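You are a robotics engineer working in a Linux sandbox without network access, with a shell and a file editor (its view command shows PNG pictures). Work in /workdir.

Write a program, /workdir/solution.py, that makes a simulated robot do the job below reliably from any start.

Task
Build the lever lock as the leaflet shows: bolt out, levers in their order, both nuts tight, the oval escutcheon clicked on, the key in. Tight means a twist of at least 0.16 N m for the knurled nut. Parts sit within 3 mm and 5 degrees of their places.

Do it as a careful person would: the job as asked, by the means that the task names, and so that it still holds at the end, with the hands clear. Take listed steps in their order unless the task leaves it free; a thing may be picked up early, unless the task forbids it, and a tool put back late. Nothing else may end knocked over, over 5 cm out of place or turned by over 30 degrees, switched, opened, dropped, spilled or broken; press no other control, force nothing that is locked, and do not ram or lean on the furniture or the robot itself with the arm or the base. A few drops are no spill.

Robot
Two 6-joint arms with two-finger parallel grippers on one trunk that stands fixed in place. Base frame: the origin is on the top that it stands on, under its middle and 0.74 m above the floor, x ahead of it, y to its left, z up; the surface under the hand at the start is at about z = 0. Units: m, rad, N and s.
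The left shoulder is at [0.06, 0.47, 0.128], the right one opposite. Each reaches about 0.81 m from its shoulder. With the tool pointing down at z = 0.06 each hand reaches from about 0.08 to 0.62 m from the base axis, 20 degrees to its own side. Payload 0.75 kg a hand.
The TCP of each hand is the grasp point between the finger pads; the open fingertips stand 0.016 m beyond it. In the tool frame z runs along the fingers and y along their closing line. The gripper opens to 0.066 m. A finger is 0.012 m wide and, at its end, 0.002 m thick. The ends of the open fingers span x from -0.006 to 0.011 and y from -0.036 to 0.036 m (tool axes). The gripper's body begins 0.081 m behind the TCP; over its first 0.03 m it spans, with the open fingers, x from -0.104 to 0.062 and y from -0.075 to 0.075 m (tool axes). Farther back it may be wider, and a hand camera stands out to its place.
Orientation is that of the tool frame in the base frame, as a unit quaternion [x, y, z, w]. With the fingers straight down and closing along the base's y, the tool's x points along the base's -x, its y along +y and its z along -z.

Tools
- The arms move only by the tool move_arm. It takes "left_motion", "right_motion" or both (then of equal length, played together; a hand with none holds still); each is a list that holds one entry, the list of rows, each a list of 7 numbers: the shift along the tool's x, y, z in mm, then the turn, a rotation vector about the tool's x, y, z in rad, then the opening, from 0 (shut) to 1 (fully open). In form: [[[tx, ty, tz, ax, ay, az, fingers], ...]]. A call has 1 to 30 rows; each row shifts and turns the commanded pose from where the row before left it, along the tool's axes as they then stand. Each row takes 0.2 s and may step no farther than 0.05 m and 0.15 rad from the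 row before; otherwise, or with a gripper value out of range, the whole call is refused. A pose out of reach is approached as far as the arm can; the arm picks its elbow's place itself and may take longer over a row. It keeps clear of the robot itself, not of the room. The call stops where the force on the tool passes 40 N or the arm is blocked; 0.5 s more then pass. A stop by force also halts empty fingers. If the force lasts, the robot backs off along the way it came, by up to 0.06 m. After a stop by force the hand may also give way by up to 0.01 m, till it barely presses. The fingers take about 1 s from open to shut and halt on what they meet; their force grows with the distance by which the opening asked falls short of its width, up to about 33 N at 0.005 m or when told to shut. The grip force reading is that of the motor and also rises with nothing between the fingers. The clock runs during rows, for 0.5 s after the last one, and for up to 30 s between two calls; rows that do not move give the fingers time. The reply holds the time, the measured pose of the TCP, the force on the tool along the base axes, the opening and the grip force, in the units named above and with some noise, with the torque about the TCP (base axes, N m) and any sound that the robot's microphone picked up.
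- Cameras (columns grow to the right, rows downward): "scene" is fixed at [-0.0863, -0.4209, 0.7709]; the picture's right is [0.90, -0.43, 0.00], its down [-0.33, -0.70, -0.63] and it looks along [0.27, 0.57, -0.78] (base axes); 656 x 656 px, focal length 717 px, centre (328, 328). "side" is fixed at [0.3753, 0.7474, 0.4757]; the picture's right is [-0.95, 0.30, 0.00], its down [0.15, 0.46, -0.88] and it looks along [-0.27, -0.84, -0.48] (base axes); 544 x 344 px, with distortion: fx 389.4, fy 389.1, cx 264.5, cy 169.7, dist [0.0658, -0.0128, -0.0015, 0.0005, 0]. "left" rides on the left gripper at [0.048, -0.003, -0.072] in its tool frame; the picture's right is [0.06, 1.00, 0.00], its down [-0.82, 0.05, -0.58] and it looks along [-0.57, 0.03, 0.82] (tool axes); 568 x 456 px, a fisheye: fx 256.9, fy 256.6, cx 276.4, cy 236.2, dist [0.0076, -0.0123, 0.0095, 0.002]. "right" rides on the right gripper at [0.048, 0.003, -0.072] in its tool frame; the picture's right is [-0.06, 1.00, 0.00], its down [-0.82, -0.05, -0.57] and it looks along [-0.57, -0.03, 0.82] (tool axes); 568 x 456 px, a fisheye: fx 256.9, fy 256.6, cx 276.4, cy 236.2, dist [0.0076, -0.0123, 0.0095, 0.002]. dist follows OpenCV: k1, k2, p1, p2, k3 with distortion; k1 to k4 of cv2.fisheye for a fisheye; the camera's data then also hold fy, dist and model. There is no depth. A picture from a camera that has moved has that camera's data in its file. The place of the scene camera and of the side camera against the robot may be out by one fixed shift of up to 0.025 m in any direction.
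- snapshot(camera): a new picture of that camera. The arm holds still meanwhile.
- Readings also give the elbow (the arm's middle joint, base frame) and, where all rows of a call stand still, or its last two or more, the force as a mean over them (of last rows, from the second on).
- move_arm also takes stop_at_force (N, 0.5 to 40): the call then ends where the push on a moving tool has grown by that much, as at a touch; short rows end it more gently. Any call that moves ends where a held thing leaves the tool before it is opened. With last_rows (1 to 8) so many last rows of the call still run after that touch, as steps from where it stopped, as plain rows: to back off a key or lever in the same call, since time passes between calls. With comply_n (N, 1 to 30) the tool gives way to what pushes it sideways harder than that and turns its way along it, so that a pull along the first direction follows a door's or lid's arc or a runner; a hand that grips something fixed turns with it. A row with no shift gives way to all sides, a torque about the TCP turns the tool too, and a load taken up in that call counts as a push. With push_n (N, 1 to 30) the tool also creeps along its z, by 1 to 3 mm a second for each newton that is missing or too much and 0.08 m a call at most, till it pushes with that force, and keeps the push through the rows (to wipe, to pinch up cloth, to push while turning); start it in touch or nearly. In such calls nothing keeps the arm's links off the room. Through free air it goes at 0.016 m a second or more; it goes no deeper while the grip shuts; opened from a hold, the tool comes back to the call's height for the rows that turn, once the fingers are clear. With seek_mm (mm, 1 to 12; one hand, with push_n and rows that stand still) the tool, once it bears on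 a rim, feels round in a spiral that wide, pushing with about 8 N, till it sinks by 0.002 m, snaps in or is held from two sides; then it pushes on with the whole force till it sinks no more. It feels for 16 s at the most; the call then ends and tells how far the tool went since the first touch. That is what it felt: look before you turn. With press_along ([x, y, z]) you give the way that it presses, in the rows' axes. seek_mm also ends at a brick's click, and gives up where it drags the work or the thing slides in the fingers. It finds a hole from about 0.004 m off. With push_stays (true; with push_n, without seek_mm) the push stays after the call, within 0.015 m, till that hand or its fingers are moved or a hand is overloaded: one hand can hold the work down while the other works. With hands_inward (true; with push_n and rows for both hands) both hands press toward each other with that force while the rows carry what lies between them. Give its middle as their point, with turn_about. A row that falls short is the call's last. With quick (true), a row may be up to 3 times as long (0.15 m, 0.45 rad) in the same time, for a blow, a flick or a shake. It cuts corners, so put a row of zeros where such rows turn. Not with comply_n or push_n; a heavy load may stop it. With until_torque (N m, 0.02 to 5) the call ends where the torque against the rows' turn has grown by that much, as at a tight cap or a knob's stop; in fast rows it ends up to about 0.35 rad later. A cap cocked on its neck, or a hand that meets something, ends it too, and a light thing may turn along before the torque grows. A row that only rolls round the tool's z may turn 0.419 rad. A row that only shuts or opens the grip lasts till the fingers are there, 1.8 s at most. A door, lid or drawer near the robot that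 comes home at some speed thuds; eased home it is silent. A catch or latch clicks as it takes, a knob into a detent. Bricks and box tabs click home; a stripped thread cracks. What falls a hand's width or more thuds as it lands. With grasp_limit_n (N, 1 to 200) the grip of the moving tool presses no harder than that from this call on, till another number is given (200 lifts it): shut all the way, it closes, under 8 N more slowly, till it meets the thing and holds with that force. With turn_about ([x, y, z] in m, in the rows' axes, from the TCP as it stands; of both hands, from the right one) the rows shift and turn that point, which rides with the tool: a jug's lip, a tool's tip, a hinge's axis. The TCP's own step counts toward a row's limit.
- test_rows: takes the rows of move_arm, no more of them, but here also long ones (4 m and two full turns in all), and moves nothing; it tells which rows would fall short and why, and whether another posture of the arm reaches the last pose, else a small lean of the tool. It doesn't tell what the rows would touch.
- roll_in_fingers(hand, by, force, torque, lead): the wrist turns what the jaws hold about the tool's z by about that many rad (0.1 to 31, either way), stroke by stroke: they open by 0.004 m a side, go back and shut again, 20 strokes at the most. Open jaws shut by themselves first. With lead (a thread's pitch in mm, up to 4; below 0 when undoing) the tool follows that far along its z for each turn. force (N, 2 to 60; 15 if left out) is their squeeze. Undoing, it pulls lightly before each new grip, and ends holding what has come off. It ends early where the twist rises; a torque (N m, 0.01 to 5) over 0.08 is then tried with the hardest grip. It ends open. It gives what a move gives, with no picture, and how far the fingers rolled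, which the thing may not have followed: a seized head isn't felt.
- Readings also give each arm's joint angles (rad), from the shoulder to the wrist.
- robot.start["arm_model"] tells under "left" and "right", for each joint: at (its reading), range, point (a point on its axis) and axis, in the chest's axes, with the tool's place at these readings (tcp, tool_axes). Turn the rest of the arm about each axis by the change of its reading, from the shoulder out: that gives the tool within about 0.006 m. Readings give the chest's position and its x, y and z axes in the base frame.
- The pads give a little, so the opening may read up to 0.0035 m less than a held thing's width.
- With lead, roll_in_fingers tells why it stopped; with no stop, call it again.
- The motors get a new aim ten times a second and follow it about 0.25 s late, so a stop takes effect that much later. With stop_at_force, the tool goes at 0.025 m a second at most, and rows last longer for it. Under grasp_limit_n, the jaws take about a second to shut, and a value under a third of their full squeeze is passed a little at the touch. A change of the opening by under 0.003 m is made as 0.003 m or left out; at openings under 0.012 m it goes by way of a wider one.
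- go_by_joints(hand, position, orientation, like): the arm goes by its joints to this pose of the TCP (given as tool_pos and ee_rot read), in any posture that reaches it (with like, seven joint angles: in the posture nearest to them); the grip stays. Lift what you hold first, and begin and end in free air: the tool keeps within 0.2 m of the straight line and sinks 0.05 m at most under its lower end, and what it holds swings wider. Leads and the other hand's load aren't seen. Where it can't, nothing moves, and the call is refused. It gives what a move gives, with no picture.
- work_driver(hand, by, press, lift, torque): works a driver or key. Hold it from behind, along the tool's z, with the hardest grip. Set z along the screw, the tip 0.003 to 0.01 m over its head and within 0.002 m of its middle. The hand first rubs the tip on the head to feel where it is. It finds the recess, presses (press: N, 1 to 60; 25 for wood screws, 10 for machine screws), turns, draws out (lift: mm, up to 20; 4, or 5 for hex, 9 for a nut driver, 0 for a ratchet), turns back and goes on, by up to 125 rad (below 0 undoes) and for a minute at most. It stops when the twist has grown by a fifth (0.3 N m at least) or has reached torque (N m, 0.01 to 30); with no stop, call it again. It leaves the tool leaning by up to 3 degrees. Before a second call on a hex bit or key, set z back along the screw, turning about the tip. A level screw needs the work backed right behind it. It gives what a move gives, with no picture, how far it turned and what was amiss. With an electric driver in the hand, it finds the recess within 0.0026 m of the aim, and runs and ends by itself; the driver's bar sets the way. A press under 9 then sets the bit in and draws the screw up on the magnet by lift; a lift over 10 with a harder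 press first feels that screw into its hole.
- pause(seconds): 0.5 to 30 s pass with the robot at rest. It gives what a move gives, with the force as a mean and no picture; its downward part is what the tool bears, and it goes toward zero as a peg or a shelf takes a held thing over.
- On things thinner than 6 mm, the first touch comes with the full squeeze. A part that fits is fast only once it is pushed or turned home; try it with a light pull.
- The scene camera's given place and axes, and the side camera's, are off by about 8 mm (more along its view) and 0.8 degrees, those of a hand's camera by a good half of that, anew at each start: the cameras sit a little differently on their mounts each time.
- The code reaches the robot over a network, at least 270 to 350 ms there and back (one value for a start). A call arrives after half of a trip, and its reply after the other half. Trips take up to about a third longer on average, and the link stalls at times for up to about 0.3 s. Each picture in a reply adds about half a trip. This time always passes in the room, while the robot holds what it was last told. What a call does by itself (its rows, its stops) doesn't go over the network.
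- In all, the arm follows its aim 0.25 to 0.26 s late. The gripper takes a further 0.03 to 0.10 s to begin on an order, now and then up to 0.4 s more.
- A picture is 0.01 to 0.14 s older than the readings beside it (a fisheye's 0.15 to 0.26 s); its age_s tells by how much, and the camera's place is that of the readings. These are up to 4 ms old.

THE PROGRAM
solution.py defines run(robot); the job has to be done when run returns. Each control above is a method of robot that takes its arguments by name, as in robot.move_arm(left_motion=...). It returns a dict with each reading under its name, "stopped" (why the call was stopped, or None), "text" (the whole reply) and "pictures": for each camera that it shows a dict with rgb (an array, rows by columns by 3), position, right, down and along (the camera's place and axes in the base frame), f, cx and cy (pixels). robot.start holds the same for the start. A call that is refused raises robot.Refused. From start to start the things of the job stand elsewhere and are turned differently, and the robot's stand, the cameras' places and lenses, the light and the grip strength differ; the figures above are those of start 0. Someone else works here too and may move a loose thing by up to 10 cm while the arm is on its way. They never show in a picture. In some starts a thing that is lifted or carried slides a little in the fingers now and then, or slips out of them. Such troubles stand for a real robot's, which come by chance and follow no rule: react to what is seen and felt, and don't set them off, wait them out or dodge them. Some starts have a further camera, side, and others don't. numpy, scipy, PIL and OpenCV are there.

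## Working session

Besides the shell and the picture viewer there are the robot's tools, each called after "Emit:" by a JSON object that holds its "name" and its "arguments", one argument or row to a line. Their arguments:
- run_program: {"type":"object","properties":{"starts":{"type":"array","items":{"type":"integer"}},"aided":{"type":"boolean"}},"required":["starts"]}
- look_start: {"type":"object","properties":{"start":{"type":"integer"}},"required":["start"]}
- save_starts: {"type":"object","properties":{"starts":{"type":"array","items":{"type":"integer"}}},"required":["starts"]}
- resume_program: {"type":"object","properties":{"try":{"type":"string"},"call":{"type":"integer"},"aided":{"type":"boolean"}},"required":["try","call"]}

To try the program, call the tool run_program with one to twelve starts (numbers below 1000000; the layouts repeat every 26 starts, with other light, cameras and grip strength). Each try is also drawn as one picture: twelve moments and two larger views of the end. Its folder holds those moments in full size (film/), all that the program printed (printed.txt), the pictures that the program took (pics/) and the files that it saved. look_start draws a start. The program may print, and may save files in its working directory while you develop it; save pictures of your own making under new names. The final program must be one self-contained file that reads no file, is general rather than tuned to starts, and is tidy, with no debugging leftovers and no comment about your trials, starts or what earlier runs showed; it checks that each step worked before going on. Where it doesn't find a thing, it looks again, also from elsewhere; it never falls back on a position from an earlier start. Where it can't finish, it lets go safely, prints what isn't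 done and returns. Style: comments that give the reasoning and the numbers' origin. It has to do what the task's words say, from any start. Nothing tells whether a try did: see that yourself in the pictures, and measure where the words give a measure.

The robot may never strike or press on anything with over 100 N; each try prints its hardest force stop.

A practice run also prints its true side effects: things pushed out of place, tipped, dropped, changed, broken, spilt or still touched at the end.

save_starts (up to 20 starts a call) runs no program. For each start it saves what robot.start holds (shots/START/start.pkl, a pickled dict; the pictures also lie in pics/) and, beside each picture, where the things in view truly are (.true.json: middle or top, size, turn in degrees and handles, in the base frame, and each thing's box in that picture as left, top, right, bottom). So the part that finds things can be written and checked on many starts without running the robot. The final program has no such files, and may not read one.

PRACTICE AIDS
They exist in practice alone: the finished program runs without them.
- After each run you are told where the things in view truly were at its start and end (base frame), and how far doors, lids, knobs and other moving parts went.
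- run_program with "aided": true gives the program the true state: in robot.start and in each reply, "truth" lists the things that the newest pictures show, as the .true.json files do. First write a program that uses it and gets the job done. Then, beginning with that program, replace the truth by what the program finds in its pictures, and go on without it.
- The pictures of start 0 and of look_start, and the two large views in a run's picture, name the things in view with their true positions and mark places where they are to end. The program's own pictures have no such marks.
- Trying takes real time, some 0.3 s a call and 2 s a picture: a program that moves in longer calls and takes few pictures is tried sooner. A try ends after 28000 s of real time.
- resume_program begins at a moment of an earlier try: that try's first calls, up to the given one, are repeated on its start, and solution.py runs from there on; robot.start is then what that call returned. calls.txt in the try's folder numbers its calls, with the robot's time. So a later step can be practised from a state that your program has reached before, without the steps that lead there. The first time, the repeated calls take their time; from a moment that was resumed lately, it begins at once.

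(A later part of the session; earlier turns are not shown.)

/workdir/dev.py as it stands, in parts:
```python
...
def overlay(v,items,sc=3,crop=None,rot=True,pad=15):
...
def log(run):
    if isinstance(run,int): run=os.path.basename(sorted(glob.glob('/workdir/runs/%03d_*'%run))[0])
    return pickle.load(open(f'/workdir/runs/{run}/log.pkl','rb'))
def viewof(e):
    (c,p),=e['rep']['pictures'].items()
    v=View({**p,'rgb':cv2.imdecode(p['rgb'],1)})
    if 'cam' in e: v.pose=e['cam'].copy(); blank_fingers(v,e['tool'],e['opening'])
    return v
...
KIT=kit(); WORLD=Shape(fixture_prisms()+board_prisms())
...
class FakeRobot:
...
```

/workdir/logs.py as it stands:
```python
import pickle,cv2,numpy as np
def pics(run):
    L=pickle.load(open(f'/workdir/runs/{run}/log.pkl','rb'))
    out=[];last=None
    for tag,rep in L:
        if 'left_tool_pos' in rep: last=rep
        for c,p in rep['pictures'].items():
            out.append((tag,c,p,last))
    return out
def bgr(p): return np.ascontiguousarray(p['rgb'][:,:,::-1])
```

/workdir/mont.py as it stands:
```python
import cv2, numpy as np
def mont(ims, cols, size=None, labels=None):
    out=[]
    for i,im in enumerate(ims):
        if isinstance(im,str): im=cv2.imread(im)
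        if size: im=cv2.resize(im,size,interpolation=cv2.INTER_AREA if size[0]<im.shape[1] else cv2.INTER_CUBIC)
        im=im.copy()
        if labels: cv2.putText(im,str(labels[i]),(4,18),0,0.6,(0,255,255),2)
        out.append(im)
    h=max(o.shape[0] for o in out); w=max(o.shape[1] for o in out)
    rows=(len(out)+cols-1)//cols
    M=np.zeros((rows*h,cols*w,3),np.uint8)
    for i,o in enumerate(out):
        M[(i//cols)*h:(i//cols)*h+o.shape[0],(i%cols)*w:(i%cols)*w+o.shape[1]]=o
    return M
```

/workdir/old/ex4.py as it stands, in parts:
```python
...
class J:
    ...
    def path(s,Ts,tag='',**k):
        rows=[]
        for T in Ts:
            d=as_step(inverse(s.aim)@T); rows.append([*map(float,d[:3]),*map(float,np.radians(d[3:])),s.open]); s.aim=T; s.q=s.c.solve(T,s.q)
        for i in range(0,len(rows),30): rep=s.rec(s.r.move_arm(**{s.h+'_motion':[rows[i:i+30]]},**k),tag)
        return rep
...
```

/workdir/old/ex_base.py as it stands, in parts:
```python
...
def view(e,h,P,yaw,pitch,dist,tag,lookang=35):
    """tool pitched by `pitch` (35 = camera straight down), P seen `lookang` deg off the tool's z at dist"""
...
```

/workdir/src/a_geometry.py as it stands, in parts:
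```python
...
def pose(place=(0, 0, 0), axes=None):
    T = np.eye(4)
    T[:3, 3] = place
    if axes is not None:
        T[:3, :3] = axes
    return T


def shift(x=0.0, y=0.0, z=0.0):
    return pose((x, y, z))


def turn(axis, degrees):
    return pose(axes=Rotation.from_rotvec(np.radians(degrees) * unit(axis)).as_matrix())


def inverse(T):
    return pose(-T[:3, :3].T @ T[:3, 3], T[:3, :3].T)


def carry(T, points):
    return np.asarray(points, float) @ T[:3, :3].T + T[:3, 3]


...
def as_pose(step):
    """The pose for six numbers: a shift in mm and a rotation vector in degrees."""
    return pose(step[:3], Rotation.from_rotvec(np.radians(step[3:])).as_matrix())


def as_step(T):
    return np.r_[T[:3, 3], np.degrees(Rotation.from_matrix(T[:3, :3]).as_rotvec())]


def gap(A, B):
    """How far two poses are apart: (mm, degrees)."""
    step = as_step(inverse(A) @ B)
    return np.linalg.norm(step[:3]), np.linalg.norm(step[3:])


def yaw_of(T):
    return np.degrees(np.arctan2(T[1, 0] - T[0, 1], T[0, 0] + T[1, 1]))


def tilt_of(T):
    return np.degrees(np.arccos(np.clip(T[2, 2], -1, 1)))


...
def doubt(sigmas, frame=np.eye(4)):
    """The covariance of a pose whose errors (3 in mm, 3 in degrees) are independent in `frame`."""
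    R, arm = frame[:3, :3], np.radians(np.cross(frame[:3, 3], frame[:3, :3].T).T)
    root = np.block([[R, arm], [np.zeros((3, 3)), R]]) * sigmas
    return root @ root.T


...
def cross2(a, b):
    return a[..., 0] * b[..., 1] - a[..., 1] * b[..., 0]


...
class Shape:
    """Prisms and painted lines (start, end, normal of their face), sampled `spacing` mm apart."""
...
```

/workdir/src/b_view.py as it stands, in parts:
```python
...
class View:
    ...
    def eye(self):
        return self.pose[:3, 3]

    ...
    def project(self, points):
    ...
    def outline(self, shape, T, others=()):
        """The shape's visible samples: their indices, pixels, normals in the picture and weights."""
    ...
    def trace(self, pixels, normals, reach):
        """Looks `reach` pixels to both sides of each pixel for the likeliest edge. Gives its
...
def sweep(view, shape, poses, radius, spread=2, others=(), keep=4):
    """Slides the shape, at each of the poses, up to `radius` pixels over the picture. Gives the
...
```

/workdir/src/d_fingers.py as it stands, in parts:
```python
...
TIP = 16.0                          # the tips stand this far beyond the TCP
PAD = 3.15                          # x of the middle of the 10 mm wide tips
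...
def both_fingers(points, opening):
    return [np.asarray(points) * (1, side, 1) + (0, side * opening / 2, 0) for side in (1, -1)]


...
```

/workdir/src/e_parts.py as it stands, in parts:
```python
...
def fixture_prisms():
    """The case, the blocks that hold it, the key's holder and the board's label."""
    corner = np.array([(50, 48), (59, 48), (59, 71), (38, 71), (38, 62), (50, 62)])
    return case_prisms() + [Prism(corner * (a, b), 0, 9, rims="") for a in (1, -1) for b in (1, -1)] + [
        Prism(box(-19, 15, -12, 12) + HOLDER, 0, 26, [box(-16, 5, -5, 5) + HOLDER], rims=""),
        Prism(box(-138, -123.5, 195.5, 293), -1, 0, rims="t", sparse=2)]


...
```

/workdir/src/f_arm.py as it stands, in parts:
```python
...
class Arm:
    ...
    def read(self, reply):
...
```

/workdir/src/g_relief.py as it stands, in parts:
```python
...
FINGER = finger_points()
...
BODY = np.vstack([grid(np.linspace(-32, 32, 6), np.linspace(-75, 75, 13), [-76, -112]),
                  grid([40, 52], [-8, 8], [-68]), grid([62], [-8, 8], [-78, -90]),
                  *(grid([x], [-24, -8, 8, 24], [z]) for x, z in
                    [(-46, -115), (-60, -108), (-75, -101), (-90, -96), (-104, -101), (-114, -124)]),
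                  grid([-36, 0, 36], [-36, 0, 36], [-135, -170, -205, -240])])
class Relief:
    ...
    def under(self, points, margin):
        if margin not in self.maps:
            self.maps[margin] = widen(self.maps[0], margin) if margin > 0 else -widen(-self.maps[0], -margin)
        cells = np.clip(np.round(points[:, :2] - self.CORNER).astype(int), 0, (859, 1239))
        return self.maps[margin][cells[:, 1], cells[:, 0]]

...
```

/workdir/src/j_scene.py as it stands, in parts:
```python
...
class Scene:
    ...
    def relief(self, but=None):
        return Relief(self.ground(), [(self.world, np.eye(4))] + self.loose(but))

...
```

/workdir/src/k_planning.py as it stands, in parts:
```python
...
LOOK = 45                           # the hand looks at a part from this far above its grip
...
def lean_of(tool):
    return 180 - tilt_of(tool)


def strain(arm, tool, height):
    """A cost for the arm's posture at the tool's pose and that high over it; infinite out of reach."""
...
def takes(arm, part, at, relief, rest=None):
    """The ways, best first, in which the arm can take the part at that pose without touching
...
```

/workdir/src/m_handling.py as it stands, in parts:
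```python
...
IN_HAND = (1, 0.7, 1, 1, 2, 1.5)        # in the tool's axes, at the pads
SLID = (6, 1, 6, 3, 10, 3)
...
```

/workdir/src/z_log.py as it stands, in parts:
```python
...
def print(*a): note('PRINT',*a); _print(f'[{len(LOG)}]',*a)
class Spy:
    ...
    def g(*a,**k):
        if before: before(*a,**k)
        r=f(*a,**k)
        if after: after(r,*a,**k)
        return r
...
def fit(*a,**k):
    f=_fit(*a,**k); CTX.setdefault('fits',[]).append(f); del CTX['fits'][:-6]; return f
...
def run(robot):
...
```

```bash
cd /workdir && cat >> dev.py <<'E'
def state_at(run,n,L=None):
    """the Scene as it was at call number n (1-based, as in the notes)"""
    L=L or log(run); s=int(run.split('start')[1]); sc=Scene(FakeRobot(s))
    for e in L[:n]:
        if 'cam' in e:
            a=sc.left if e['hand']=='left' else sc.right
            a.mount=e['mount']; a.state=e['state'].copy(); a.q_seen=e['q'].copy(); sc.leaflet=e['leaflet']
            for p,T in zip(sc.parts,e['parts']): p.pose=None if T is None else T.copy()
            for i,T,_ in e['fits']: sc.parts[i].pose=T.copy()
        if 'left_tool_pos' in e['rep']:
            for a in sc.arms: a.read(e['rep'])
    return sc
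E
cat > s3.py <<'E'
from dev import *
import time
sc=state_at('016_start2',21); p=sc.parts[0]; print(p.middle,yaw_of(p.pose),tilt_of(p.pose),sc.leaflet)
rel=sc.relief(p)
for rest in sorted(p.rests,key=tilt_of):
    for a in sc.arms:
        T=takes(a,p,p.pose,rel,rest); print(tilt_of(rest),a.hand,len(T),[(round(t.cost,1),round(lean_of(p.pose@t.alike@t.hold))) for t in T[:5]])
a=sc.right
for hold in p.grips[1].holds:
  for al in p.alike:
    tool=p.pose@al@hold
    if lean_of(tool)<54:
        near=carry(tool,np.vstack([side for o in (42,49) for side in both_fingers(FINGER,o)])); far=carry(tool,BODY)
        print(round(lean_of(tool)),tool[:3,0],'fing',(rel.under(near,1)-near[:,2]).max().round(1),'body',((rel.under(far,9)-far[:,2]).max()+4).round(1),strain(a,tool,LOOK),strain(sc.left,tool,LOOK), round(lean_of(hold)), round(lean_of(p.rests[1]@hold)))
E
python3 s3.py
```

```text
[ 152.38 -165.48   -8.99] -64.77301135832094 89.99999999999343 (np.float64(220.0), np.float64(0.0), np.float64(3.0))
0.0 left 0 []
0.0 right 0 []
89.99999999999999 left 0 []
89.99999999999999 right 0 []
53 [-0.26  0.55 -0.79] fing 18.6 body 21.5 inf inf 142 53
53 [ 0.26 -0.55  0.79] fing 24.7 body 45.5 inf inf 142 52
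45 [-0.3   0.64 -0.71] fing 14.6 body 7.5 inf 4.287729834824154 135 45
45 [ 0.3  -0.64  0.71] fing 17.9 body 22.0 inf 4.4470231202831965 135 45
38 [-0.34  0.72 -0.61] fing 14.4 body -4.3 inf 2.1531874440631826 128 38
38 [ 0.34 -0.72  0.61] fing 14.4 body -1.4 inf 2.3767561708753986 128 38
30 [-0.37  0.78 -0.5 ] fing 14.1 body -15.5 inf 1.0000000000002198 120 30
30 [ 0.37 -0.78  0.5 ] fing 14.1 body -24.1 inf 1.3717233693978197 120 30
23 [-0.39  0.84 -0.38] fing 13.7 body -25.9 inf 0.7500000000002198 112 22
23 [ 0.39 -0.84  0.38] fing 13.7 body -33.5 inf 1.861052518790172 112 22
15 [-0.41  0.87 -0.26] fing 13.2 body -35.4 1.907701465020875 0.5000000000002207 105 15
15 [ 0.41 -0.87  0.26] fing 13.2 body -36.7 2.486777055402683 2.0199300522204493 105 15
8 [-0.42  0.9  -0.13] fing 12.6 body -44.3 0.25000000000022454 inf 98 8
8 [ 0.42 -0.9   0.13] fing 12.6 body -43.4 0.25000000000022454 inf 97 8
0 [-0.43  0.9  -0.  ] fing 12.0 body -64.1 4.92926441590195e-08 inf 90 0
0 [ 0.43 -0.9   0.  ] fing 12.0 body -66.5 4.92926441590195e-08 inf 90 0
7 [-0.42  0.9   0.13] fing 12.3 body -52.7 0.2499999999997859 inf 82 8
7 [ 0.42 -0.9  -0.13] fing 12.3 body -55.8 0.2499999999997859 inf 82 8
15 [-0.41  0.87  0.26] fing 12.5 body -39.7 0.49999999999978306 inf 75 15
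15 [ 0.41 -0.87 -0.26] fing 12.5 body -45.1 0.49999999999978306 inf 75 15
22 [-0.39  0.84  0.38] fing 13.7 body -26.7 0.7499999999997831 inf 68 22
22 [ 0.39 -0.84 -0.38] fing 13.7 body -32.9 0.7499999999997831 inf 67 22
30 [-0.37  0.78  0.5 ] fing 14.1 body -13.9 0.9999999999997821 inf 60 30
30 [ 0.37 -0.78 -0.5 ] fing 14.1 body -19.5 0.9999999999997831 inf 60 30
37 [-0.34  0.72  0.61] fing 14.4 body 0.1 1.249999999999781 inf 53 37
37 [ 0.34 -0.72 -0.61] fing 14.4 body -6.2 1.2499999999997822 inf 52 38
45 [-0.3   0.64  0.71] fing 14.6 body 14.9 1.499999999999781 inf 45 45
45 [ 0.3  -0.64 -0.71] fing 14.6 body 8.0 1.499999999999781 inf 45 45
52 [-0.26  0.55  0.79] fing 14.7 body 29.2 1.7499999999997806 inf 38 52
52 [ 0.26 -0.55 -0.79] fing 14.7 body 21.7 1.7499999999997817 inf 37 52
52 [ 0.26 -0.55 -0.79] fing 14.7 body 21.7 1.7499999999997817 inf 37 127
52 [-0.26  0.55  0.79] fing 14.7 body 29.2 1.7499999999997806 inf 38 128
45 [ 0.3  -0.64 -0.71] fing 14.6 body 8.0 1.499999999999781 inf 45 135
45 [-0.3   0.64  0.71] fing 14.6 body 14.9 1.499999999999781 inf 45 135
37 [ 0.34 -0.72 -0.61] fing 14.4 body -6.2 1.2499999999997822 inf 52 142
37 [-0.34  0.72  0.61] fing 14.4 body 0.1 1.249999999999781 inf 53 142
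30 [ 0.37 -0.78 -0.5 ] fing 14.1 body -19.5 0.9999999999997831 inf 60 150
30 [-0.37  0.78  0.5 ] fing 14.1 body -13.9 0.9999999999997821 inf 60 150
22 [ 0.39 -0.84 -0.38] fing 13.7 body -32.9 0.7499999999997831 inf 67 157
22 [-0.39  0.84  0.38] fing 13.7 body -26.7 0.7499999999997831 inf 68 157
15 [ 0.41 -0.87 -0.26] fing 12.5 body -45.1 0.49999999999978306 inf 75 165
15 [-0.41  0.87  0.26] fing 12.5 body -39.7 0.49999999999978306 inf 75 165
7 [ 0.42 -0.9  -0.13] fing 12.3 body -55.8 0.2499999999997859 inf 82 172
7 [-0.42  0.9   0.13] fing 12.3 body -52.7 0.2499999999997859 inf 82 172
0 [ 0.43 -0.9   0.  ] fing 12.0 body -66.5 4.92926441590195e-08 inf 90 180
0 [-0.43  0.9  -0.  ] fing 12.0 body -64.1 4.92926441590195e-08 inf 90 180
8 [ 0.42 -0.9   0.13] fing 12.6 body -43.4 0.25000000000022454 inf 97 172
8 [-0.42  0.9  -0.13] fing 12.6 body -44.3 0.25000000000022454 inf 98 172
15 [ 0.41 -0.87  0.26] fing 13.2 body -36.7 2.486777055402714 2.0199300522204493 105 165
15 [-0.41  0.87 -0.26] fing 13.2 body -35.4 1.9077014650208661 0.5000000000002207 105 165
23 [ 0.39 -0.84  0.38] fing 13.7 body -33.5 inf 1.861052518790181 112 158
23 [-0.39  0.84 -0.38] fing 13.7 body -25.9 inf 0.7500000000002198 112 158
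30 [ 0.37 -0.78  0.5 ] fing 14.1 body -24.1 inf 1.3717233693978064 120 150
30 [-0.37  0.78 -0.5 ] fing 14.1 body -15.5 inf 1.0000000000002198 120 150
38 [ 0.34 -0.72  0.61] fing 14.4 body -1.4 inf 2.3767561708753986 128 142
38 [-0.34  0.72 -0.61] fing 14.4 body -4.3 inf 2.1531874440631844 128 142
45 [ 0.3  -0.64  0.71] fing 17.9 body 22.0 inf 4.4470231202832 135 135
45 [-0.3   0.64 -0.71] fing 14.6 body 7.5 inf 4.287729834824155 135 135
53 [ 0.26 -0.55  0.79] fing 24.7 body 45.5 inf inf 142 128
53 [-0.26  0.55 -0.79] fing 18.6 body 21.5 inf inf 142 128
```

```bash
cd /workdir && grep -B7 -A4 -E "no clear|out of the" runs/016_start8/notes.txt | cut -c1-200; echo; grep -B7 -A2 -E "do not get down" runs/016_start9/notes.txt | cut -c1-200; echo; sed -n '/^\[31\] PRINT/,/^\[68\]/p' runs/016_start4/notes.txt | cut -c1-200
```

```text
[311] move 1.8 miss [-0.27  0.75  1.6 ] 0.27deg F [0.9, -0.1, 4.6] open 54.0
[312] move 1.8 miss [-0.27  0.85  1.6 ] 0.30deg F [0.2, -1.3, 3.0] open 54.0
[313] grip 0 -> 42.8 32.8
[314] move 20.0 miss [ -0.85  -2.31 -10.62] 1.08deg F [-0.8, -1.0, -1.0] open 42.8
[315]   world 0.53 n242 jump [-0.14  0.18 -0.05 -0.02  0.02 -0.04]
[315]   hand spring comb 0.85 n141 SLID d [  2.02   0.01  -0.48   0.06 -23.38  -0.24] seat [-144.65  -52.34    2.28   83.81  -21.3   127.79] | err [-0.3  0.4 -3.9] yaw -0.8 tilt 66.2/90
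[315] -- set_down
[315] PRINT Trouble: no clear way for the right hand
[315] -- put_away
[315] -- put_away
[316] move 41.3 miss [-0.48 -0.99 -4.09] 0.46deg F [-0.7, -2.2, -1.0] open 42.8
[317]   world 0.56 n366 jump [ 0.04  0.24  0.24  0.01  0.1  -0.04]
--
[330]   track spring comb 0.73 n173 d [ 0.9  -0.6   1.41 -0.1   0.33 -0.05] | err [ 1.  -0.6  0.2] yaw 0.1 tilt 89.7/90
[331] move 11.3 miss [0.36 0.78 0.63] 0.23deg F [0.0, -0.2, 0.4] open 59.8
[332] grip 0 -> 42.6 33.1
[333] move 20.0 miss [ 0.72 -0.01  0.08] 0.16deg F [-0.3, -0.7, -0.8] open 42.6
[334]   world 0.74 n235 jump [ 0.2   0.16  0.21 -0.07  0.08 -0.04]
[334]   hand spring comb 0.95 n91 SLID d [  7.21   0.38  -4.66   0.38 -30.05   0.1 ] seat [  14.12 -325.67   -0.01   61.94  -35.31  107.49] | err [ 2.  -1.7 -4.2] yaw 0.4 tilt 59.9/90
[334] -- set_down
[334] PRINT Trouble: no clear way for the right hand
[334] -- put_away
[334] -- put_away
[335] move 43.1 miss [-0.21 -0.77 -2.29] 0.33deg F [-0.8, -0.6, -0.2] open 42.6
[336]   world 0.74 n327 jump [-0.48 -0.46 -0.63  0.08 -0.06 -0.11]
--
[391] move 71.1 miss [ 0.08 -2.36  2.9 ] 0.51deg F [-1.5, 0.6, -0.5] open 42.8
[392]   world 0.70 n471 jump [-0.14  0.44 -0.07  0.22  0.06  0.01]
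[392]   hand spring comb 0.84 n156 SLID d [-3.98  0.11 -8.27 -0.17  6.23 -0.07] seat [ 45.57  -9.07   4.14  -6.5    4.51 119.66] | err [ 0.9  1.9 -6.4] yaw -0.2 tilt 6.5/154
[393] move 6.5 miss [1.47 0.11 3.34] 0.61deg F [-1.6, 0.6, 0.2] open 42.8
[394] move 3.7 miss [ 0.52 -0.28 -1.37] 0.22deg F [0.2, 0.1, -0.5] open 42.8
[395] move 4.7 miss [-0.23 -0.23 -2.55] 0.33deg F [-2.1, 3.3, -1.5] open 42.8
[396] grip 54 -> 53.8 0.0
[396] PRINT Trouble: out of the left arm's reach
[396] -- put_away
[397] grip 57.8 -> 57.8 0.0
[397] PRINT Trouble: out of the left arm's reach
[397] -- put_away
[397] PRINT Not done: spring comb, ward block, bolt, red lever, white lever, blue lever, black lever, green lever, purple lever, cap, nut, nut, escutcheon, key

[310]   track spring comb 0.69 n189 d [-0.9   0.38 -0.26 -0.05 -0.89  0.01] | err [ 1.3  1.5 -1. ] yaw -179.9 tilt 90.9/90
[310]   rating 0.84
[311] move 35.4 miss [0.45 0.18 0.44] 0.06deg F [-0.1, 0.4, 0.0] open 59.7
[312]   world 0.67 n433 jump [-0.02 -0.58 -0.33  0.08  0.01  0.06]
[312]   track spring comb 0.69 n189 d [-0.98  0.2  -0.42  0.07 -0.41 -0.06] | err [ 1.7  1.7 -2.1] yaw -179.9 tilt 90.4/90
[313] move 13.8 miss [-0.23 -1.77  3.38] 0.28deg F [-1.0, 0.5, 2.1] open 60.1
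[314] move 3.8 miss [ 0.47 -2.56  3.4 ] 0.61deg F [1.1, -0.2, 0.6] open 60.1
[314] PRINT Trouble: the fingers do not get down beside the spring comb
[314] -- put_away
[315] grip 64.1 -> 63.7 0.0

[31] PRINT Trouble: the left hand was stopped on its way
[31] -- put_away
[32] grip 20.0 -> 20.0 0.0
[33] move 5.0 miss [ 0.28 -0.35 -2.4 ] 0.14deg F [0.5, -0.7, -1.4] open 20.0
[33] -- put_away
[33] -- find
[34] move 13.4 miss [-1.5   1.74  0.91] 0.19deg F [-0.9, 0.5, 0.0] open 65.9
[35]   world 0.85 n51 jump [ 0.15 -0.04  0.11 -0.    0.03  0.01]
[35]   examine spring comb at [144. 216.  -2.] 1 [(0.95, 0), (0.94, 0), (0.57, 4), (0.57, 117)] | err [ 0.7  0.9 -0.4] yaw 0.3 tilt 0.3/0
[35] inspect spring comb True [141.7 209.9  -2.4] y0 t0
[35] take left 8.7 lean 0 [ -5.75   0.    29.   180.    -0.    -0.  ] 60 None 0.1s
[35] -- pick
[37] move 16.0 miss [-0.38 -0.08 -1.94] 0.27deg F [-0.9, -0.3, -0.8] open 60.0
[38]   world 0.67 n194 jump [ 0.21 -0.32  0.64  0.07  0.08  0.02]
[38]   track spring comb 0.61 n164 d [-0.66 -0.1   0.89 -0.03  0.65  0.45] | err [0.2 0.8 0.5] yaw 0.7 tilt 0.7/0
[38]   rating 0.56
[39] move 29.5 miss [ 0.66 -0.15  0.74] 0.27deg F [-1.2, -0.3, 0.5] open 60.0
[40]   world 0.62 n150 jump [ 0.63  0.1   0.08 -0.02  0.17  0.03]
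[40]   track spring comb 0.61 n167 d [ 0.11 -0.    0.14 -0.05  0.97 -0.16] | err [0.4 0.8 0.6] yaw 0.6 tilt 1.0/0
[41] move 12.6 miss [-0.01 -0.06  0.65] 0.23deg F [-0.6, 0.2, -0.6] open 60.0
[42] grip 0 -> 42.9 33.2
[43] move 20.0 miss [-0.4   0.21 -2.5 ] 0.18deg F [0.4, 0.1, -0.8] open 42.9
[44]   world 0.62 n136 jump [ 0.07  0.05  0.09 -0.01  0.07  0.01]
[44]   hand spring comb 0.93 n137 SLID d [-3.91  0.03  2.37  0.07 22.55 -0.48] seat [ 91.22 219.66   4.39  -0.33  22.61   0.24] | err [-3.4  0.7  1.2] yaw 0.2 tilt 22.6/0
[44] -- lead_in
[45] move 243.2 miss [ 3.31  3.75 -1.28] 1.07deg F [-0.3, 0.9, -0.7] open 42.9
[46]   world 0.74 n448 jump [ 0.63 -0.14  0.38  0.28  0.36  0.25]
[46]   hand spring comb 0.92 n137  d [-0.32 -0.05 -0.11 -0.08 -0.15  0.45] seat [ 4.89  4.48 22.84  1.13 -1.1   0.52] | err [-2.5  0.3  1.3] yaw -0.5 tilt 1.6/20
[47] move 6.9 miss [ 3.68 -0.14  1.73] 0.60deg F [2.1, 0.6, 1.9] open 42.9
[48] move 4.1 miss [2.78 0.37 0.69] 0.53deg F [3.1, 0.6, 0.5] open 42.9
[49] move 2.9 miss [1.58 0.87 0.18] 0.45deg F [3.1, -0.2, 1.4] open 42.9
[50] move 1.8 miss [1.58 0.87 0.18] 0.45deg F [1.9, -0.6, 1.1] open 42.9
[51]   world 0.73 n499 jump [ 0.62  0.23  0.35 -0.01  0.1   0.02]
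[51]   hand spring comb 0.88 n50  d [ 0.07  0.04  0.4   0.08  0.22 -0.32] seat [ 2.04  0.66 19.42 -0.08  0.06  0.08] | err [-4.2 -0.3  0.9] yaw 0.1 tilt 0.1/30
[52] move 2.2 miss [1.86 0.75 0.36] 0.23deg F [2.6, 0.4, 1.1] open 42.9
[53] move 2.0 miss [-0.33  0.88  0.03] 0.39deg F [2.0, -0.2, 0.0] open 42.9
[54] move 0.9 miss [-0.14  0.06 -0.07] 0.26deg F [1.5, 0.8, 0.2] open 42.9
[55]   world 0.74 n522 jump [-0.08 -0.    0.08  0.02 -0.    0.02]
[55]   hand spring comb 0.93 n51  d [-0.19  0.01 -1.09  0.01  0.01 -0.11] seat [ 0.31  0.06 17.86 -0.04  0.2   0.03] | err [-4.9  0.1 -0.6] yaw 0.0 tilt 0.2/39
[56] move 8.9 miss [ 2.74 -1.18  4.72] 0.75deg F [3.7, 0.5, 3.2] open 42.9
[57]   world 0.74 n509 jump [-0.2  -0.1  -0.04  0.02 -0.07 -0.07]
[57]   hand spring comb 0.89 n52  d [-0.    0.01 -0.13  0.03  0.   -0.05] seat [ 2.86 -1.27 13.66 -0.3  -0.55 -0.3 ] | err [-5.5 -0.2 -0.8] yaw -0.3 tilt 0.6/42
[57] -- wiggle
[59] move 6.7 miss [ 2.9  -0.3   4.16] 0.64deg F [4.6, -0.8, 2.9] open 42.9
[60]   world 0.74 n495 jump [0.12 0.01 0.22 0.01 0.03 0.03]
[60]   hand spring comb 0.80 n52  d [-0.18  0.05 -0.09  0.06  0.04 -0.49] seat [ 3.59 -0.36 11.61 -0.03 -0.6  -0.48] | err [-5.8 -0.4 -0.9] yaw -0.5 tilt 0.6/48
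[60] -- wiggle
[62] move 5.2 miss [ 2.4  -0.37  3.51] 0.66deg F [2.1, -0.9, 2.2] open 42.9
[63]   world 0.75 n506 jump [ 0.26  0.01 -0.22 -0.02  0.01 -0.03]
[63]   hand spring comb 0.77 n63 SLID d [-7.39 -0.76  1.38 -0.14 -1.08  0.62] seat [ 9.54 -0.94 15.95 -0.05 -1.67  0.33] | err [ 1.  -0.9  2.4] yaw 0.3 tilt 1.7/51
[64] move 3.0 miss [-1.71  0.06 -0.94] 0.62deg F [0.9, 0.7, -1.0] open 42.9
[65]   world 0.75 n521 jump [ 0.05 -0.13  0.16  0.03  0.   -0.01]
[65]   hand spring comb 0.85 n91 SLID d [-0.28 -0.35  0.57 -0.07  0.89  0.02] seat [ 7.47 -0.94 18.18  0.47 -0.42  0.18] | err [ 0.2 -1.   2.7] yaw 0.2 tilt 0.6/51
[65] PRINT Trouble: the spring comb cannot be seated as it is held
[65] -- put_away
[66] move 22.0 miss [-3.48 -0.28 -3.03] 0.44deg F [-0.2, -0.3, -0.9] open 42.9
[67]   world 0.66 n543 jump [ 0.18  0.26  0.14 -0.03  0.05  0.05]
[67]   hand spring comb 0.88 n91  d [ 0.   -0.2   0.02  0.02  0.02 -0.01] seat [ 4.09 -1.91 37.05  0.55 -0.16 -0.21] | err [ 0.8 -1.   3.5] yaw -0.2 tilt 0.6/50
[67] -- set_down
[68] move 147.2 miss [-5.88 -5.77  0.22] 0.97deg F [0.8, -2.6, 0.4] open 42.9
```

```bash
cd /workdir && ls runs | tr '\n' ' '; cat > s4.py <<'E'
from dev import *
for r in sorted(glob.glob('runs/012_*')+glob.glob('runs/015_*')):
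    L=log(os.path.basename(r)); E=[e for e in L if 'cam' in e]; print(r,len(L),len(E),sorted(E[-1].keys()), sum(e.get('hold') is not None for e in E))
E
python3 s4.py; cat src/a_geometry.py | sed -n '1,218p'
```

```text
003_start4 004_start0 005_start2 006_start13 007_start0 008_start0 009_start0 009_start13 010_start0 011_start9 012_start9 013_start0 013_start1 013_start2 013_start3 013_start4 013_start5 014_start10 014_start13 014_start14 014_start15 014_start18 014_start19 014_start20 014_start21 014_start28 014_start29 014_start30 014_start6 015_start11 015_start12 015_start9 016_start1 016_start2 016_start3 016_start4 016_start8 016_start9 runs/012_start9 218 57 ['args', 'cam', 'fits', 'hand', 'kind', 'mount', 'opening', 'parts', 'q', 'rep', 'tag', 'tool'] 0
runs/015_start11 260 66 ['args', 'cam', 'fits', 'hand', 'kind', 'mount', 'opening', 'parts', 'q', 'rep', 'tag', 'tool'] 0
runs/015_start12 254 61 ['args', 'cam', 'fits', 'hand', 'kind', 'mount', 'opening', 'parts', 'q', 'rep', 'tag', 'tool'] 0
runs/015_start9 230 56 ['args', 'cam', 'fits', 'hand', 'kind', 'mount', 'opening', 'parts', 'q', 'rep', 'tag', 'tool'] 0
import copy
import itertools

import cv2
import numpy as np
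from scipy.spatial.transform import Rotation

# --------------------------------------------------------------------------------------
# Poses: 4 x 4 matrices in millimetres; angles are given in degrees.
# --------------------------------------------------------------------------------------

X, Y, Z = np.eye(3)


def pose(place=(0, 0, 0), axes=None):
    T = np.eye(4)
    T[:3, 3] = place
    if axes is not None:
        T[:3, :3] = axes
    return T


def shift(x=0.0, y=0.0, z=0.0):
    return pose((x, y, z))


def turn(axis, degrees):
    return pose(axes=Rotation.from_rotvec(np.radians(degrees) * unit(axis)).as_matrix())


def inverse(T):
    return pose(-T[:3, :3].T @ T[:3, 3], T[:3, :3].T)


def carry(T, points):
    return np.asarray(points, float) @ T[:3, :3].T + T[:3, 3]


def unit(v):
    v = np.asarray(v, float)
    return v / np.maximum(np.linalg.norm(v, axis=-1, keepdims=True), 1e-12)


def as_pose(step):
    """The pose for six numbers: a shift in mm and a rotation vector in degrees."""
    return pose(step[:3], Rotation.from_rotvec(np.radians(step[3:])).as_matrix())


def as_step(T):
    return np.r_[T[:3, 3], np.degrees(Rotation.from_matrix(T[:3, :3]).as_rotvec())]


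def gap(A, B):
    """How far two poses are apart: (mm, degrees)."""
    step = as_step(inverse(A) @ B)
    return np.linalg.norm(step[:3]), np.linalg.norm(step[3:])


def yaw_of(T):
    return np.degrees(np.arctan2(T[1, 0] - T[0, 1], T[0, 0] + T[1, 1]))


def tilt_of(T):
    return np.degrees(np.arccos(np.clip(T[2, 2], -1, 1)))


def wrap(degrees):
    return (degrees + 180) % 360 - 180


def grid(xs, ys, zs):
    return np.stack(np.meshgrid(xs, ys, zs), -1).reshape(-1, 3)


def widen(mask, pixels):
    return cv2.dilate(mask, cv2.getStructuringElement(cv2.MORPH_ELLIPSE, (2 * pixels + 1,) * 2))


def doubt(sigmas, frame=np.eye(4)):
    """The covariance of a pose whose errors (3 in mm, 3 in degrees) are independent in `frame`."""
    R, arm = frame[:3, :3], np.radians(np.cross(frame[:3, 3], frame[:3, :3].T).T)
    root = np.block([[R, arm], [np.zeros((3, 3)), R]]) * sigmas
    return root @ root.T


# --------------------------------------------------------------------------------------
# Shapes: every thing is a few prisms, seen by the cameras as sample points on their edges.
# --------------------------------------------------------------------------------------

def box(x0, x1, y0, y1):
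    return np.array([(x0, y0), (x1, y0), (x1, y1), (x0, y1)], float)


def oval(x, y, rx, ry=None, corners=24):
    a = np.arange(corners) * 2 * np.pi / corners
    return np.c_[x + rx * np.cos(a), y + (ry or rx) * np.sin(a)]


def rounded_box(x0, x1, y0, y1, radius):
    centres = [(x1 - radius, y1 - radius), (x0 + radius, y1 - radius),
               (x0 + radius, y0 + radius), (x1 - radius, y0 + radius)]
    return np.vstack([oval(x, y, radius, corners=16)[np.arange(4 * i, 4 * i + 5) % 16]
                      for i, (x, y) in enumerate(centres)])


def cross2(a, b):
    return a[..., 0] * b[..., 1] - a[..., 1] * b[..., 0]


class Prism:
    """An outline with holes, raised from z0 to z1 in `frame`. `rims` names the ends whose
    edges show ("t" top, "b" bottom, "s" the sides); they are sampled `sparse` times more thinly."""

    def __init__(self, outline, z0, z1, holes=(), frame=None, rims="tbs", sparse=1):
        self.rings = []
        for i, ring in enumerate([outline, *holes]):
            ring = np.asarray(ring, float)
            anticlockwise = cross2(ring, np.roll(ring, -1, 0)).sum() > 0
            self.rings.append(ring if anticlockwise == (i == 0) else ring[::-1])
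        self.z0, self.z1, self.rims, self.sparse = z0, z1, rims, sparse
        self.frame = np.eye(4) if frame is None else frame
        self.starts = np.vstack(self.rings)
        self.sides = np.vstack([np.roll(ring, -1, 0) - ring for ring in self.rings])
        self.low, self.high = self.starts.min(0), self.starts.max(0)
        self.corners = carry(self.frame, [(*corner, z) for z in (z0, z1) for corner in self.rings[0]])

    def moved(self, T):
        return Prism(self.rings[0], self.z0, self.z1, self.rings[1:], T @ self.frame, self.rims, self.sparse)

    def skin(self):
        """Points at most 4 mm apart round both of its ends."""
        round_ = np.vstack([a + side * np.linspace(0, 1, int(np.linalg.norm(side) / 4) + 1, False)[:, None]
                            for a, side in zip(self.starts, self.sides)])
        return carry(self.frame, np.vstack([np.c_[round_, np.full(len(round_), z)] for z in (self.z0, self.z1)]))

    def contains(self, points):
        """Even-odd test of plane points against the outline and its holes."""
        rel = points[:, None] - self.starts
        rise = self.sides[:, 1]
        spans = (rel[..., 1] >= 0) != (rel[..., 1] >= rise)
        return (spans & ((cross2(self.sides, rel) > 0) == (rise > 0))).sum(1) % 2 == 1

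    def hides(self, points, eye):
        """Which lines of sight from `points` to `eye` run through this prism."""
        back = inverse(self.frame)
        points, eye = carry(back, points), carry(back, eye)
        way = eye - points
        way[np.abs(way) < 1e-9] = 1e-9
        t0 = (np.r_[self.low, self.z0] - points) / way
        t1 = (np.r_[self.high, self.z1] - points) / way
        enter = np.maximum(np.minimum(t0, t1).max(1), 0)
        leave = np.minimum(np.maximum(t0, t1).min(1), 1)
        hidden = enter < leave
        near = np.flatnonzero(hidden)
        if len(near):
            a = (points[near] + way[near] * enter[near, None])[:, :2]
            d = (way[near] * (leave - enter)[near, None])[:, :2]
            rel = self.starts - a[:, None]
            det = cross2(d[:, None], self.sides)
            det[np.abs(det) < 1e-12] = 1e-12
            s, t = cross2(rel, self.sides) / det, cross2(rel, d[:, None]) / det
            crossed = ((s > 0) & (s < 1) & (t >= 0) & (t <= 1)).any(1)
            hidden[near] = crossed | self.contains(a + d / 2)
        return hidden

    def edges(self):
        """Its edges as (start, end, normal of one face, normal of the other, smooth)."""
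        for ring in self.rings:
            way = unit(np.roll(ring, -1, 0) - ring)
            normals = np.c_[way[:, 1], -way[:, 0], np.zeros(len(ring))]
            for i, a in enumerate(ring):
                b = ring[(i + 1) % len(ring)]
                if "t" in self.rims:
                    yield np.r_[a, self.z1], np.r_[b, self.z1], Z, normals[i], False
                if "b" in self.rims:
                    yield np.r_[a, self.z0], np.r_[b, self.z0], -Z, normals[i], False
                if "s" in self.rims and self.z1 - self.z0 > 3.5:
                    smooth = normals[i] @ normals[i - 1] > 0.85
                    yield np.r_[a, self.z0], np.r_[a, self.z1], normals[i - 1], normals[i], smooth


class Shape:
    """Prisms and painted lines (start, end, normal of their face), sampled `spacing` mm apart."""

    def __init__(self, prisms, lines=(), spacing=2.0, counts=None):
        self.prisms = prisms
        edges = [(carry(p.frame, a), carry(p.frame, b), p.frame[:3, :3] @ n, p.frame[:3, :3] @ m, smooth, p.sparse)
                 for p in prisms for a, b, n, m, smooth in p.edges()]
        edges += [(np.array(a, float), np.array(b, float), n, n, False, 1) for a, b, n in lines]
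        a, b, n, m, smooth, sparse = (np.array(column) for column in zip(*edges))
        length = np.linalg.norm(b - a, axis=1) / sparse
        self.counts = np.maximum(np.round(length / spacing), 1).astype(int) if counts is None else counts
        self.edge = np.repeat(np.arange(len(a)), self.counts)
        part = np.concatenate([(np.arange(k) + 0.5) / k for k in self.counts])
        self.points = a[self.edge] + (b - a)[self.edge] * part[:, None]
        self.tangents = unit(b - a)[self.edge]
        self.normals = n[self.edge], m[self.edge]
        self.smooth, self.painted = smooth[self.edge], self.edge >= len(a) - len(lines)
        self.weights = np.minimum(length / self.counts / spacing, 1)[self.edge]
        self.corners = np.vstack([prism.corners for prism in prisms] or [self.points])
        self.skin = np.vstack([self.points] + [prism.skin() for prism in prisms])
        self.middle = (self.corners.min(0) + self.corners.max(0)) / 2

    def hides(self, points, eye):
        hidden = np.zeros(len(points), bool)
        for prism in self.prisms:
            hidden |= prism.hides(points, eye)
        return hidden

    def seen_from(self, eye):
        """Which samples show from `eye`; a round side shows only where it is the outline."""
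        sight = unit(eye - self.points)
        one, other = ((sight * n).sum(1) > 0 for n in self.normals)
        seen = np.where(self.smooth, one != other, one | other)
        lifted = self.points + 0.3 * sight + 0.1 * unit(self.normals[0] + self.normals[1])
        seen[seen] = ~self.hides(lifted[seen], eye)
        return seen
```

```bash
cd /workdir && cat > s5.py <<'E'
from dev import *
import pickle
# collects in-hand pictures with a good pose
D=[]
FIX=Shape(fixture_prisms())
for r in ['012_start9','015_start9','015_start11','015_start12']:
    L=log(r)
    for n,e in enumerate(L):
        if 'cam' not in e or not e.get('fits'): continue
        i,T,s=e['fits'][-1]; p=KIT[i]
        if not any(abs(e['opening']+1-g.width)<2.5 for g in p.grips): continue
        h=inverse(T)@e['tool']
        if min(gap(h,al@H)[0] for g in p.grips if g.final for H in g.holds for al in p.alike[:2])>7: continue
        D.append((r,n,i,T))
for r in ['016_start%d'%s for s in (8,9,3,4)]:
    L=log(r); first=True
    for n,e in enumerate(L):
        if 'cam' not in e: continue
        if e['hold'] is None: first=True; continue
        if first:
            v=viewof(e); T=e['tool']@inverse(e['hold']); pads=e['tool']@shift(PAD,0,TIP-3)
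            f=fit(KIT[0].shape,T,[v],doubt(IN_HAND,inverse(T)@pads)); D.append((r,n,0,f.pose))
        first=False
pickle.dump(D,open('inhand.pkl','wb'))
import collections; print(collections.Counter(KIT[d[2]].name for d in D))
E
python3 s5.py
cat > s6.py <<'E'
from dev import *
import pickle,collections,sys
D=pickle.load(open('inhand.pkl','rb')); LL={}
FIX=Shape(fixture_prisms())
def evidence(view, shape, T, others):
    index, pixels, normals, weights = view.outline(shape, T, others)
    if not len(index): return 0
    offset, found, _ = view.trace(pixels, normals, 1.5)
    lengths = weights * 1.5 * view.focal[0] / np.linalg.norm(carry(T, shape.points[index]) - view.eye, axis=1)
    apart = pixels[:, None] - pixels
    across, along = (apart * normals).sum(2), cross2(apart, normals)
    crowd = (np.exp(-(across / 2.5) ** 2 - (along / 5) ** 2) * (normals @ normals.T) ** 8) @ lengths / (5 * np.sqrt(np.pi))
    return (lengths / np.maximum(crowd, 1)) @ (found * np.exp(-(offset / 1.2) ** 2) - 0.4)
rng=np.random.default_rng(0); R=[]
for k,(r,n,i,T) in enumerate(D):
    if k%2!=int(sys.argv[1]): continue
    if r not in LL: LL={r:log(r)}
    e=LL[r][n]; v=viewof(e); p=KIT[i]; tool=e['tool']; pads=tool@shift(PAD,0,TIP-3)
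    others=[(FIX,np.eye(4))]
    for trial in range(3):
        d=np.zeros(6) if trial==0 else np.array([rng.normal()*2.5,0,rng.uniform(-6,-1.5),0,rng.normal()*(0 if trial==1 else 10),0])
        prior=pads@as_pose(d)@inverse(pads)@T
        firm,loose=(doubt(s,inverse(prior)@pads) for s in (IN_HAND,SLID))
        f=fit(p.shape,prior,[v],firm,others=others)
        swings=[pads@turn(Y,a)@inverse(pads)@prior for a in range(-30,31,5)]
        C=[f]+[fit(p.shape,S,[v],loose,prior=prior,others=others) for _,S in sweep(v,p.shape,swings,24,others=others,keep=13)]
        row=[]
        for c in C:
            mv=as_step(inverse(pads)@c.pose@inverse(prior)@pads); er=as_step(inverse(pads)@c.pose@inverse(T)@pads)
            err=np.linalg.norm(carry(c.pose,p.shape.corners)-carry(T,p.shape.corners),axis=1).max()
            row.append((c.support,c.count,evidence(v,p.shape,c.pose,others),*mv,err,*er))
        R.append((k,p.name,trial,d,np.array(row)))
pickle.dump(R,open('inhand_r%s.pkl'%sys.argv[1],'wb'))
E
time (OMP_NUM_THREADS=1 python3 s6.py 0 & OMP_NUM_THREADS=1 python3 s6.py 1; wait)
```

```text
Counter({'spring comb': 66, 'key': 45, 'escutcheon': 22, 'nut': 19, 'bolt': 10, 'cap': 10, 'red lever': 9, 'blue lever': 7, 'ward block': 6, 'white lever': 5})
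real	2m17.286s
user	4m22.876s
sys	0m0.492s
```

```bash
cd /workdir && cat > s7.py <<'E'
import pickle,numpy as np,collections
np.set_printoptions(precision=2, suppress=True, linewidth=170)
R=pickle.load(open('inhand_r0.pkl','rb'))+pickle.load(open('inhand_r1.pkl','rb'))
names=sorted(set(r[1] for r in R))
for n in names:
    a=np.array([r[4][0,:3] for r in R if r[1]==n and r[2]==0]); b=np.array([r[4][0,:3] for r in R if r[1]==n and r[2]>0 and r[4][0,9]>2.5])
    print(f'{n:12s} true sup',np.percentile(a[:,0],[0,10,50,90]),'ev',np.percentile(a[:,2],[0,10,50,90]).round(),'| slid sup',np.percentile(b[:,0],[10,50,90,100]),'ev',np.percentile(b[:,2],[10,50,90,100]).round())
for pen,margin,keep in [(0,0,13),(1,20,13),(2,20,13),(3,30,13),(4,30,13),(2,40,13),(2,20,4)]:
    print('pen',pen,'margin',margin,keep); 
    for trial in range(3):
        s=''
        for n in names:
            ok=0;tot=0
            for r in R:
                if r[1]!=n or r[2]!=trial: continue
                c=r[4][:keep+1]; sc=c[:,2]-pen*np.abs(c[:,7])-2*pen*np.hypot(c[:,3],c[:,5]); sc[0]=c[0,2]+margin
                tot+=1; ok+=c[sc.argmax(),9]<2.5
            s+=f' {n[:6]} {ok}/{tot}'
        print('  ',trial,s)
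E
python3 s7.py
```

```text
blue lever   true sup [0.76 0.76 0.8  0.87] ev [261. 269. 291. 346.] | slid sup [0.28 0.35 0.51 0.6 ] ev [-87. -37.  60.  84.]
bolt         true sup [0.68 0.68 0.73 0.74] ev [148. 154. 169. 177.] | slid sup [0.24 0.54 0.55 0.57] ev [-104.   38.   80.   85.]
cap          true sup [0.71 0.71 0.71 0.72] ev [407. 420. 436. 450.] | slid sup [0.19 0.31 0.44 0.44] ev [-336. -136.   39.   51.]
escutcheon   true sup [0.65 0.68 0.74 0.82] ev [ 92. 104. 125. 154.] | slid sup [0.27 0.48 0.62 0.75] ev [-43.  33.  81. 118.]
key          true sup [0.36 0.38 0.44 0.52] ev [-33. -20.  22.  55.] | slid sup [0.21 0.34 0.42 0.48] ev [-118.  -45.   -1.   34.]
nut          true sup [0.68 0.72 0.84 0.86] ev [ 62.  70.  92. 102.] | slid sup [0.21 0.31 0.62 0.76] ev [-44. -21.  43.  49.]
red lever    true sup [0.77 0.78 0.82 0.85] ev [287. 294. 304. 342.] | slid sup [0.27 0.31 0.39 0.41] ev [-105.  -65.  -12.    5.]
spring comb  true sup [0.47 0.6  0.68 0.77] ev [ 27.  60. 111. 152.] | slid sup [0.34 0.51 0.67 0.81] ev [-54.  26. 106. 176.]
ward block   true sup [0.79 0.82 0.86 0.88] ev [202. 213. 237. 244.] | slid sup [0.19 0.23 0.72 0.74] ev [-103.  -82.  108.  111.]
white lever  true sup [0.77 0.78 0.81 0.83] ev [271. 272. 294. 315.] | slid sup [0.28 0.31 0.35 0.35] ev [-87. -67. -39. -36.]
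pen 0 margin 0 13
   0  blue l 7/7 bolt 10/10 cap 10/10 escutc 22/22 key 21/45 nut 19/19 red le 9/9 spring 8/66 ward b 6/6 white  5/5
   1  blue l 6/7 bolt 10/10 cap 9/10 escutc 22/22 key 17/45 nut 19/19 red le 9/9 spring 4/66 ward b 6/6 white  5/5
   2  blue l 7/7 bolt 10/10 cap 8/10 escutc 22/22 key 12/45 nut 19/19 red le 9/9 spring 6/66 ward b 6/6 white  5/5
pen 1 margin 20 13
   0  blue l 7/7 bolt 10/10 cap 10/10 escutc 22/22 key 44/45 nut 19/19 red le 9/9 spring 30/66 ward b 6/6 white  5/5
   1  blue l 6/7 bolt 10/10 cap 9/10 escutc 21/22 key 14/45 nut 18/19 red le 9/9 spring 13/66 ward b 6/6 white  5/5
   2  blue l 7/7 bolt 10/10 cap 8/10 escutc 22/22 key 12/45 nut 19/19 red le 9/9 spring 10/66 ward b 6/6 white  5/5
pen 2 margin 20 13
   0  blue l 7/7 bolt 10/10 cap 10/10 escutc 22/22 key 45/45 nut 19/19 red le 9/9 spring 45/66 ward b 6/6 white  5/5
   1  blue l 6/7 bolt 10/10 cap 9/10 escutc 20/22 key 12/45 nut 17/19 red le 9/9 spring 17/66 ward b 6/6 white  5/5
   2  blue l 7/7 bolt 10/10 cap 8/10 escutc 22/22 key 11/45 nut 19/19 red le 9/9 spring 12/66 ward b 6/6 white  5/5
pen 3 margin 30 13
   0  blue l 7/7 bolt 10/10 cap 10/10 escutc 22/22 key 45/45 nut 19/19 red le 9/9 spring 56/66 ward b 6/6 white  5/5
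   1  blue l 6/7 bolt 10/10 cap 9/10 escutc 18/22 key 14/45 nut 15/19 red le 9/9 spring 23/66 ward b 6/6 white  5/5
   2  blue l 7/7 bolt 10/10 cap 8/10 escutc 20/22 key 10/45 nut 10/19 red le 9/9 spring 15/66 ward b 6/6 white  5/5
pen 4 margin 30 13
   0  blue l 7/7 bolt 10/10 cap 10/10 escutc 22/22 key 45/45 nut 19/19 red le 9/9 spring 60/66 ward b 6/6 white  5/5
   1  blue l 6/7 bolt 10/10 cap 9/10 escutc 16/22 key 15/45 nut 15/19 red le 9/9 spring 23/66 ward b 6/6 white  5/5
   2  blue l 7/7 bolt 10/10 cap 8/10 escutc 16/22 key 7/45 nut 4/19 red le 9/9 spring 12/66 ward b 6/6 white  5/5
pen 2 margin 40 13
   0  blue l 7/7 bolt 10/10 cap 10/10 escutc 22/22 key 45/45 nut 19/19 red le 9/9 spring 53/66 ward b 6/6 white  5/5
   1  blue l 6/7 bolt 10/10 cap 9/10 escutc 18/22 key 12/45 nut 15/19 red le 9/9 spring 16/66 ward b 6/6 white  5/5
   2  blue l 7/7 bolt 10/10 cap 8/10 escutc 21/22 key 9/45 nut 14/19 red le 9/9 spring 13/66 ward b 6/6 white  5/5
pen 2 margin 20 4
   0  blue l 7/7 bolt 10/10 cap 10/10 escutc 22/22 key 45/45 nut 19/19 red le 9/9 spring 52/66 ward b 6/6 white  5/5
   1  blue l 6/7 bolt 10/10 cap 9/10 escutc 20/22 key 13/45 nut 17/19 red le 9/9 spring 11/66 ward b 6/6 white  5/5
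   2  blue l 7/7 bolt 10/10 cap 8/10 escutc 22/22 key 13/45 nut 19/19 red le 9/9 spring 8/66 ward b 6/6 white  5/5
```

```bash
cd /workdir && cat > s8.py <<'E'
from dev import *
import pickle
D=pickle.load(open('inhand.pkl','rb')); LL={}
K=[d for d in D if d[2]==13]; sel=[K[0],K[16],K[33]]
ims=[]
for r,n,i,T in sel:
    e=log(r)[n]; v=viewof(e); u=v.project(carry(T,(0,0,50))); c=(u[0]-65,u[1]-70,u[0]+65,u[1]+70)
    a=overlay(v,[],4,c); b=overlay(v,[(KIT[i].shape,T)],4,c); ims+=[a,b]
    print(as_step(inverse(T)@e['tool']))
cv2.imwrite('v/a.png',mont(ims[::2]+ims[1::2],3))
E
python3 s8.py
```

```text
[  0.01  -1.55  84.63 117.88 118.66 -17.66]
[ -1.08   9.86  81.99 101.4  108.85 -34.44]
[ -1.75  10.15  80.22  98.22 104.57 -35.04]
```

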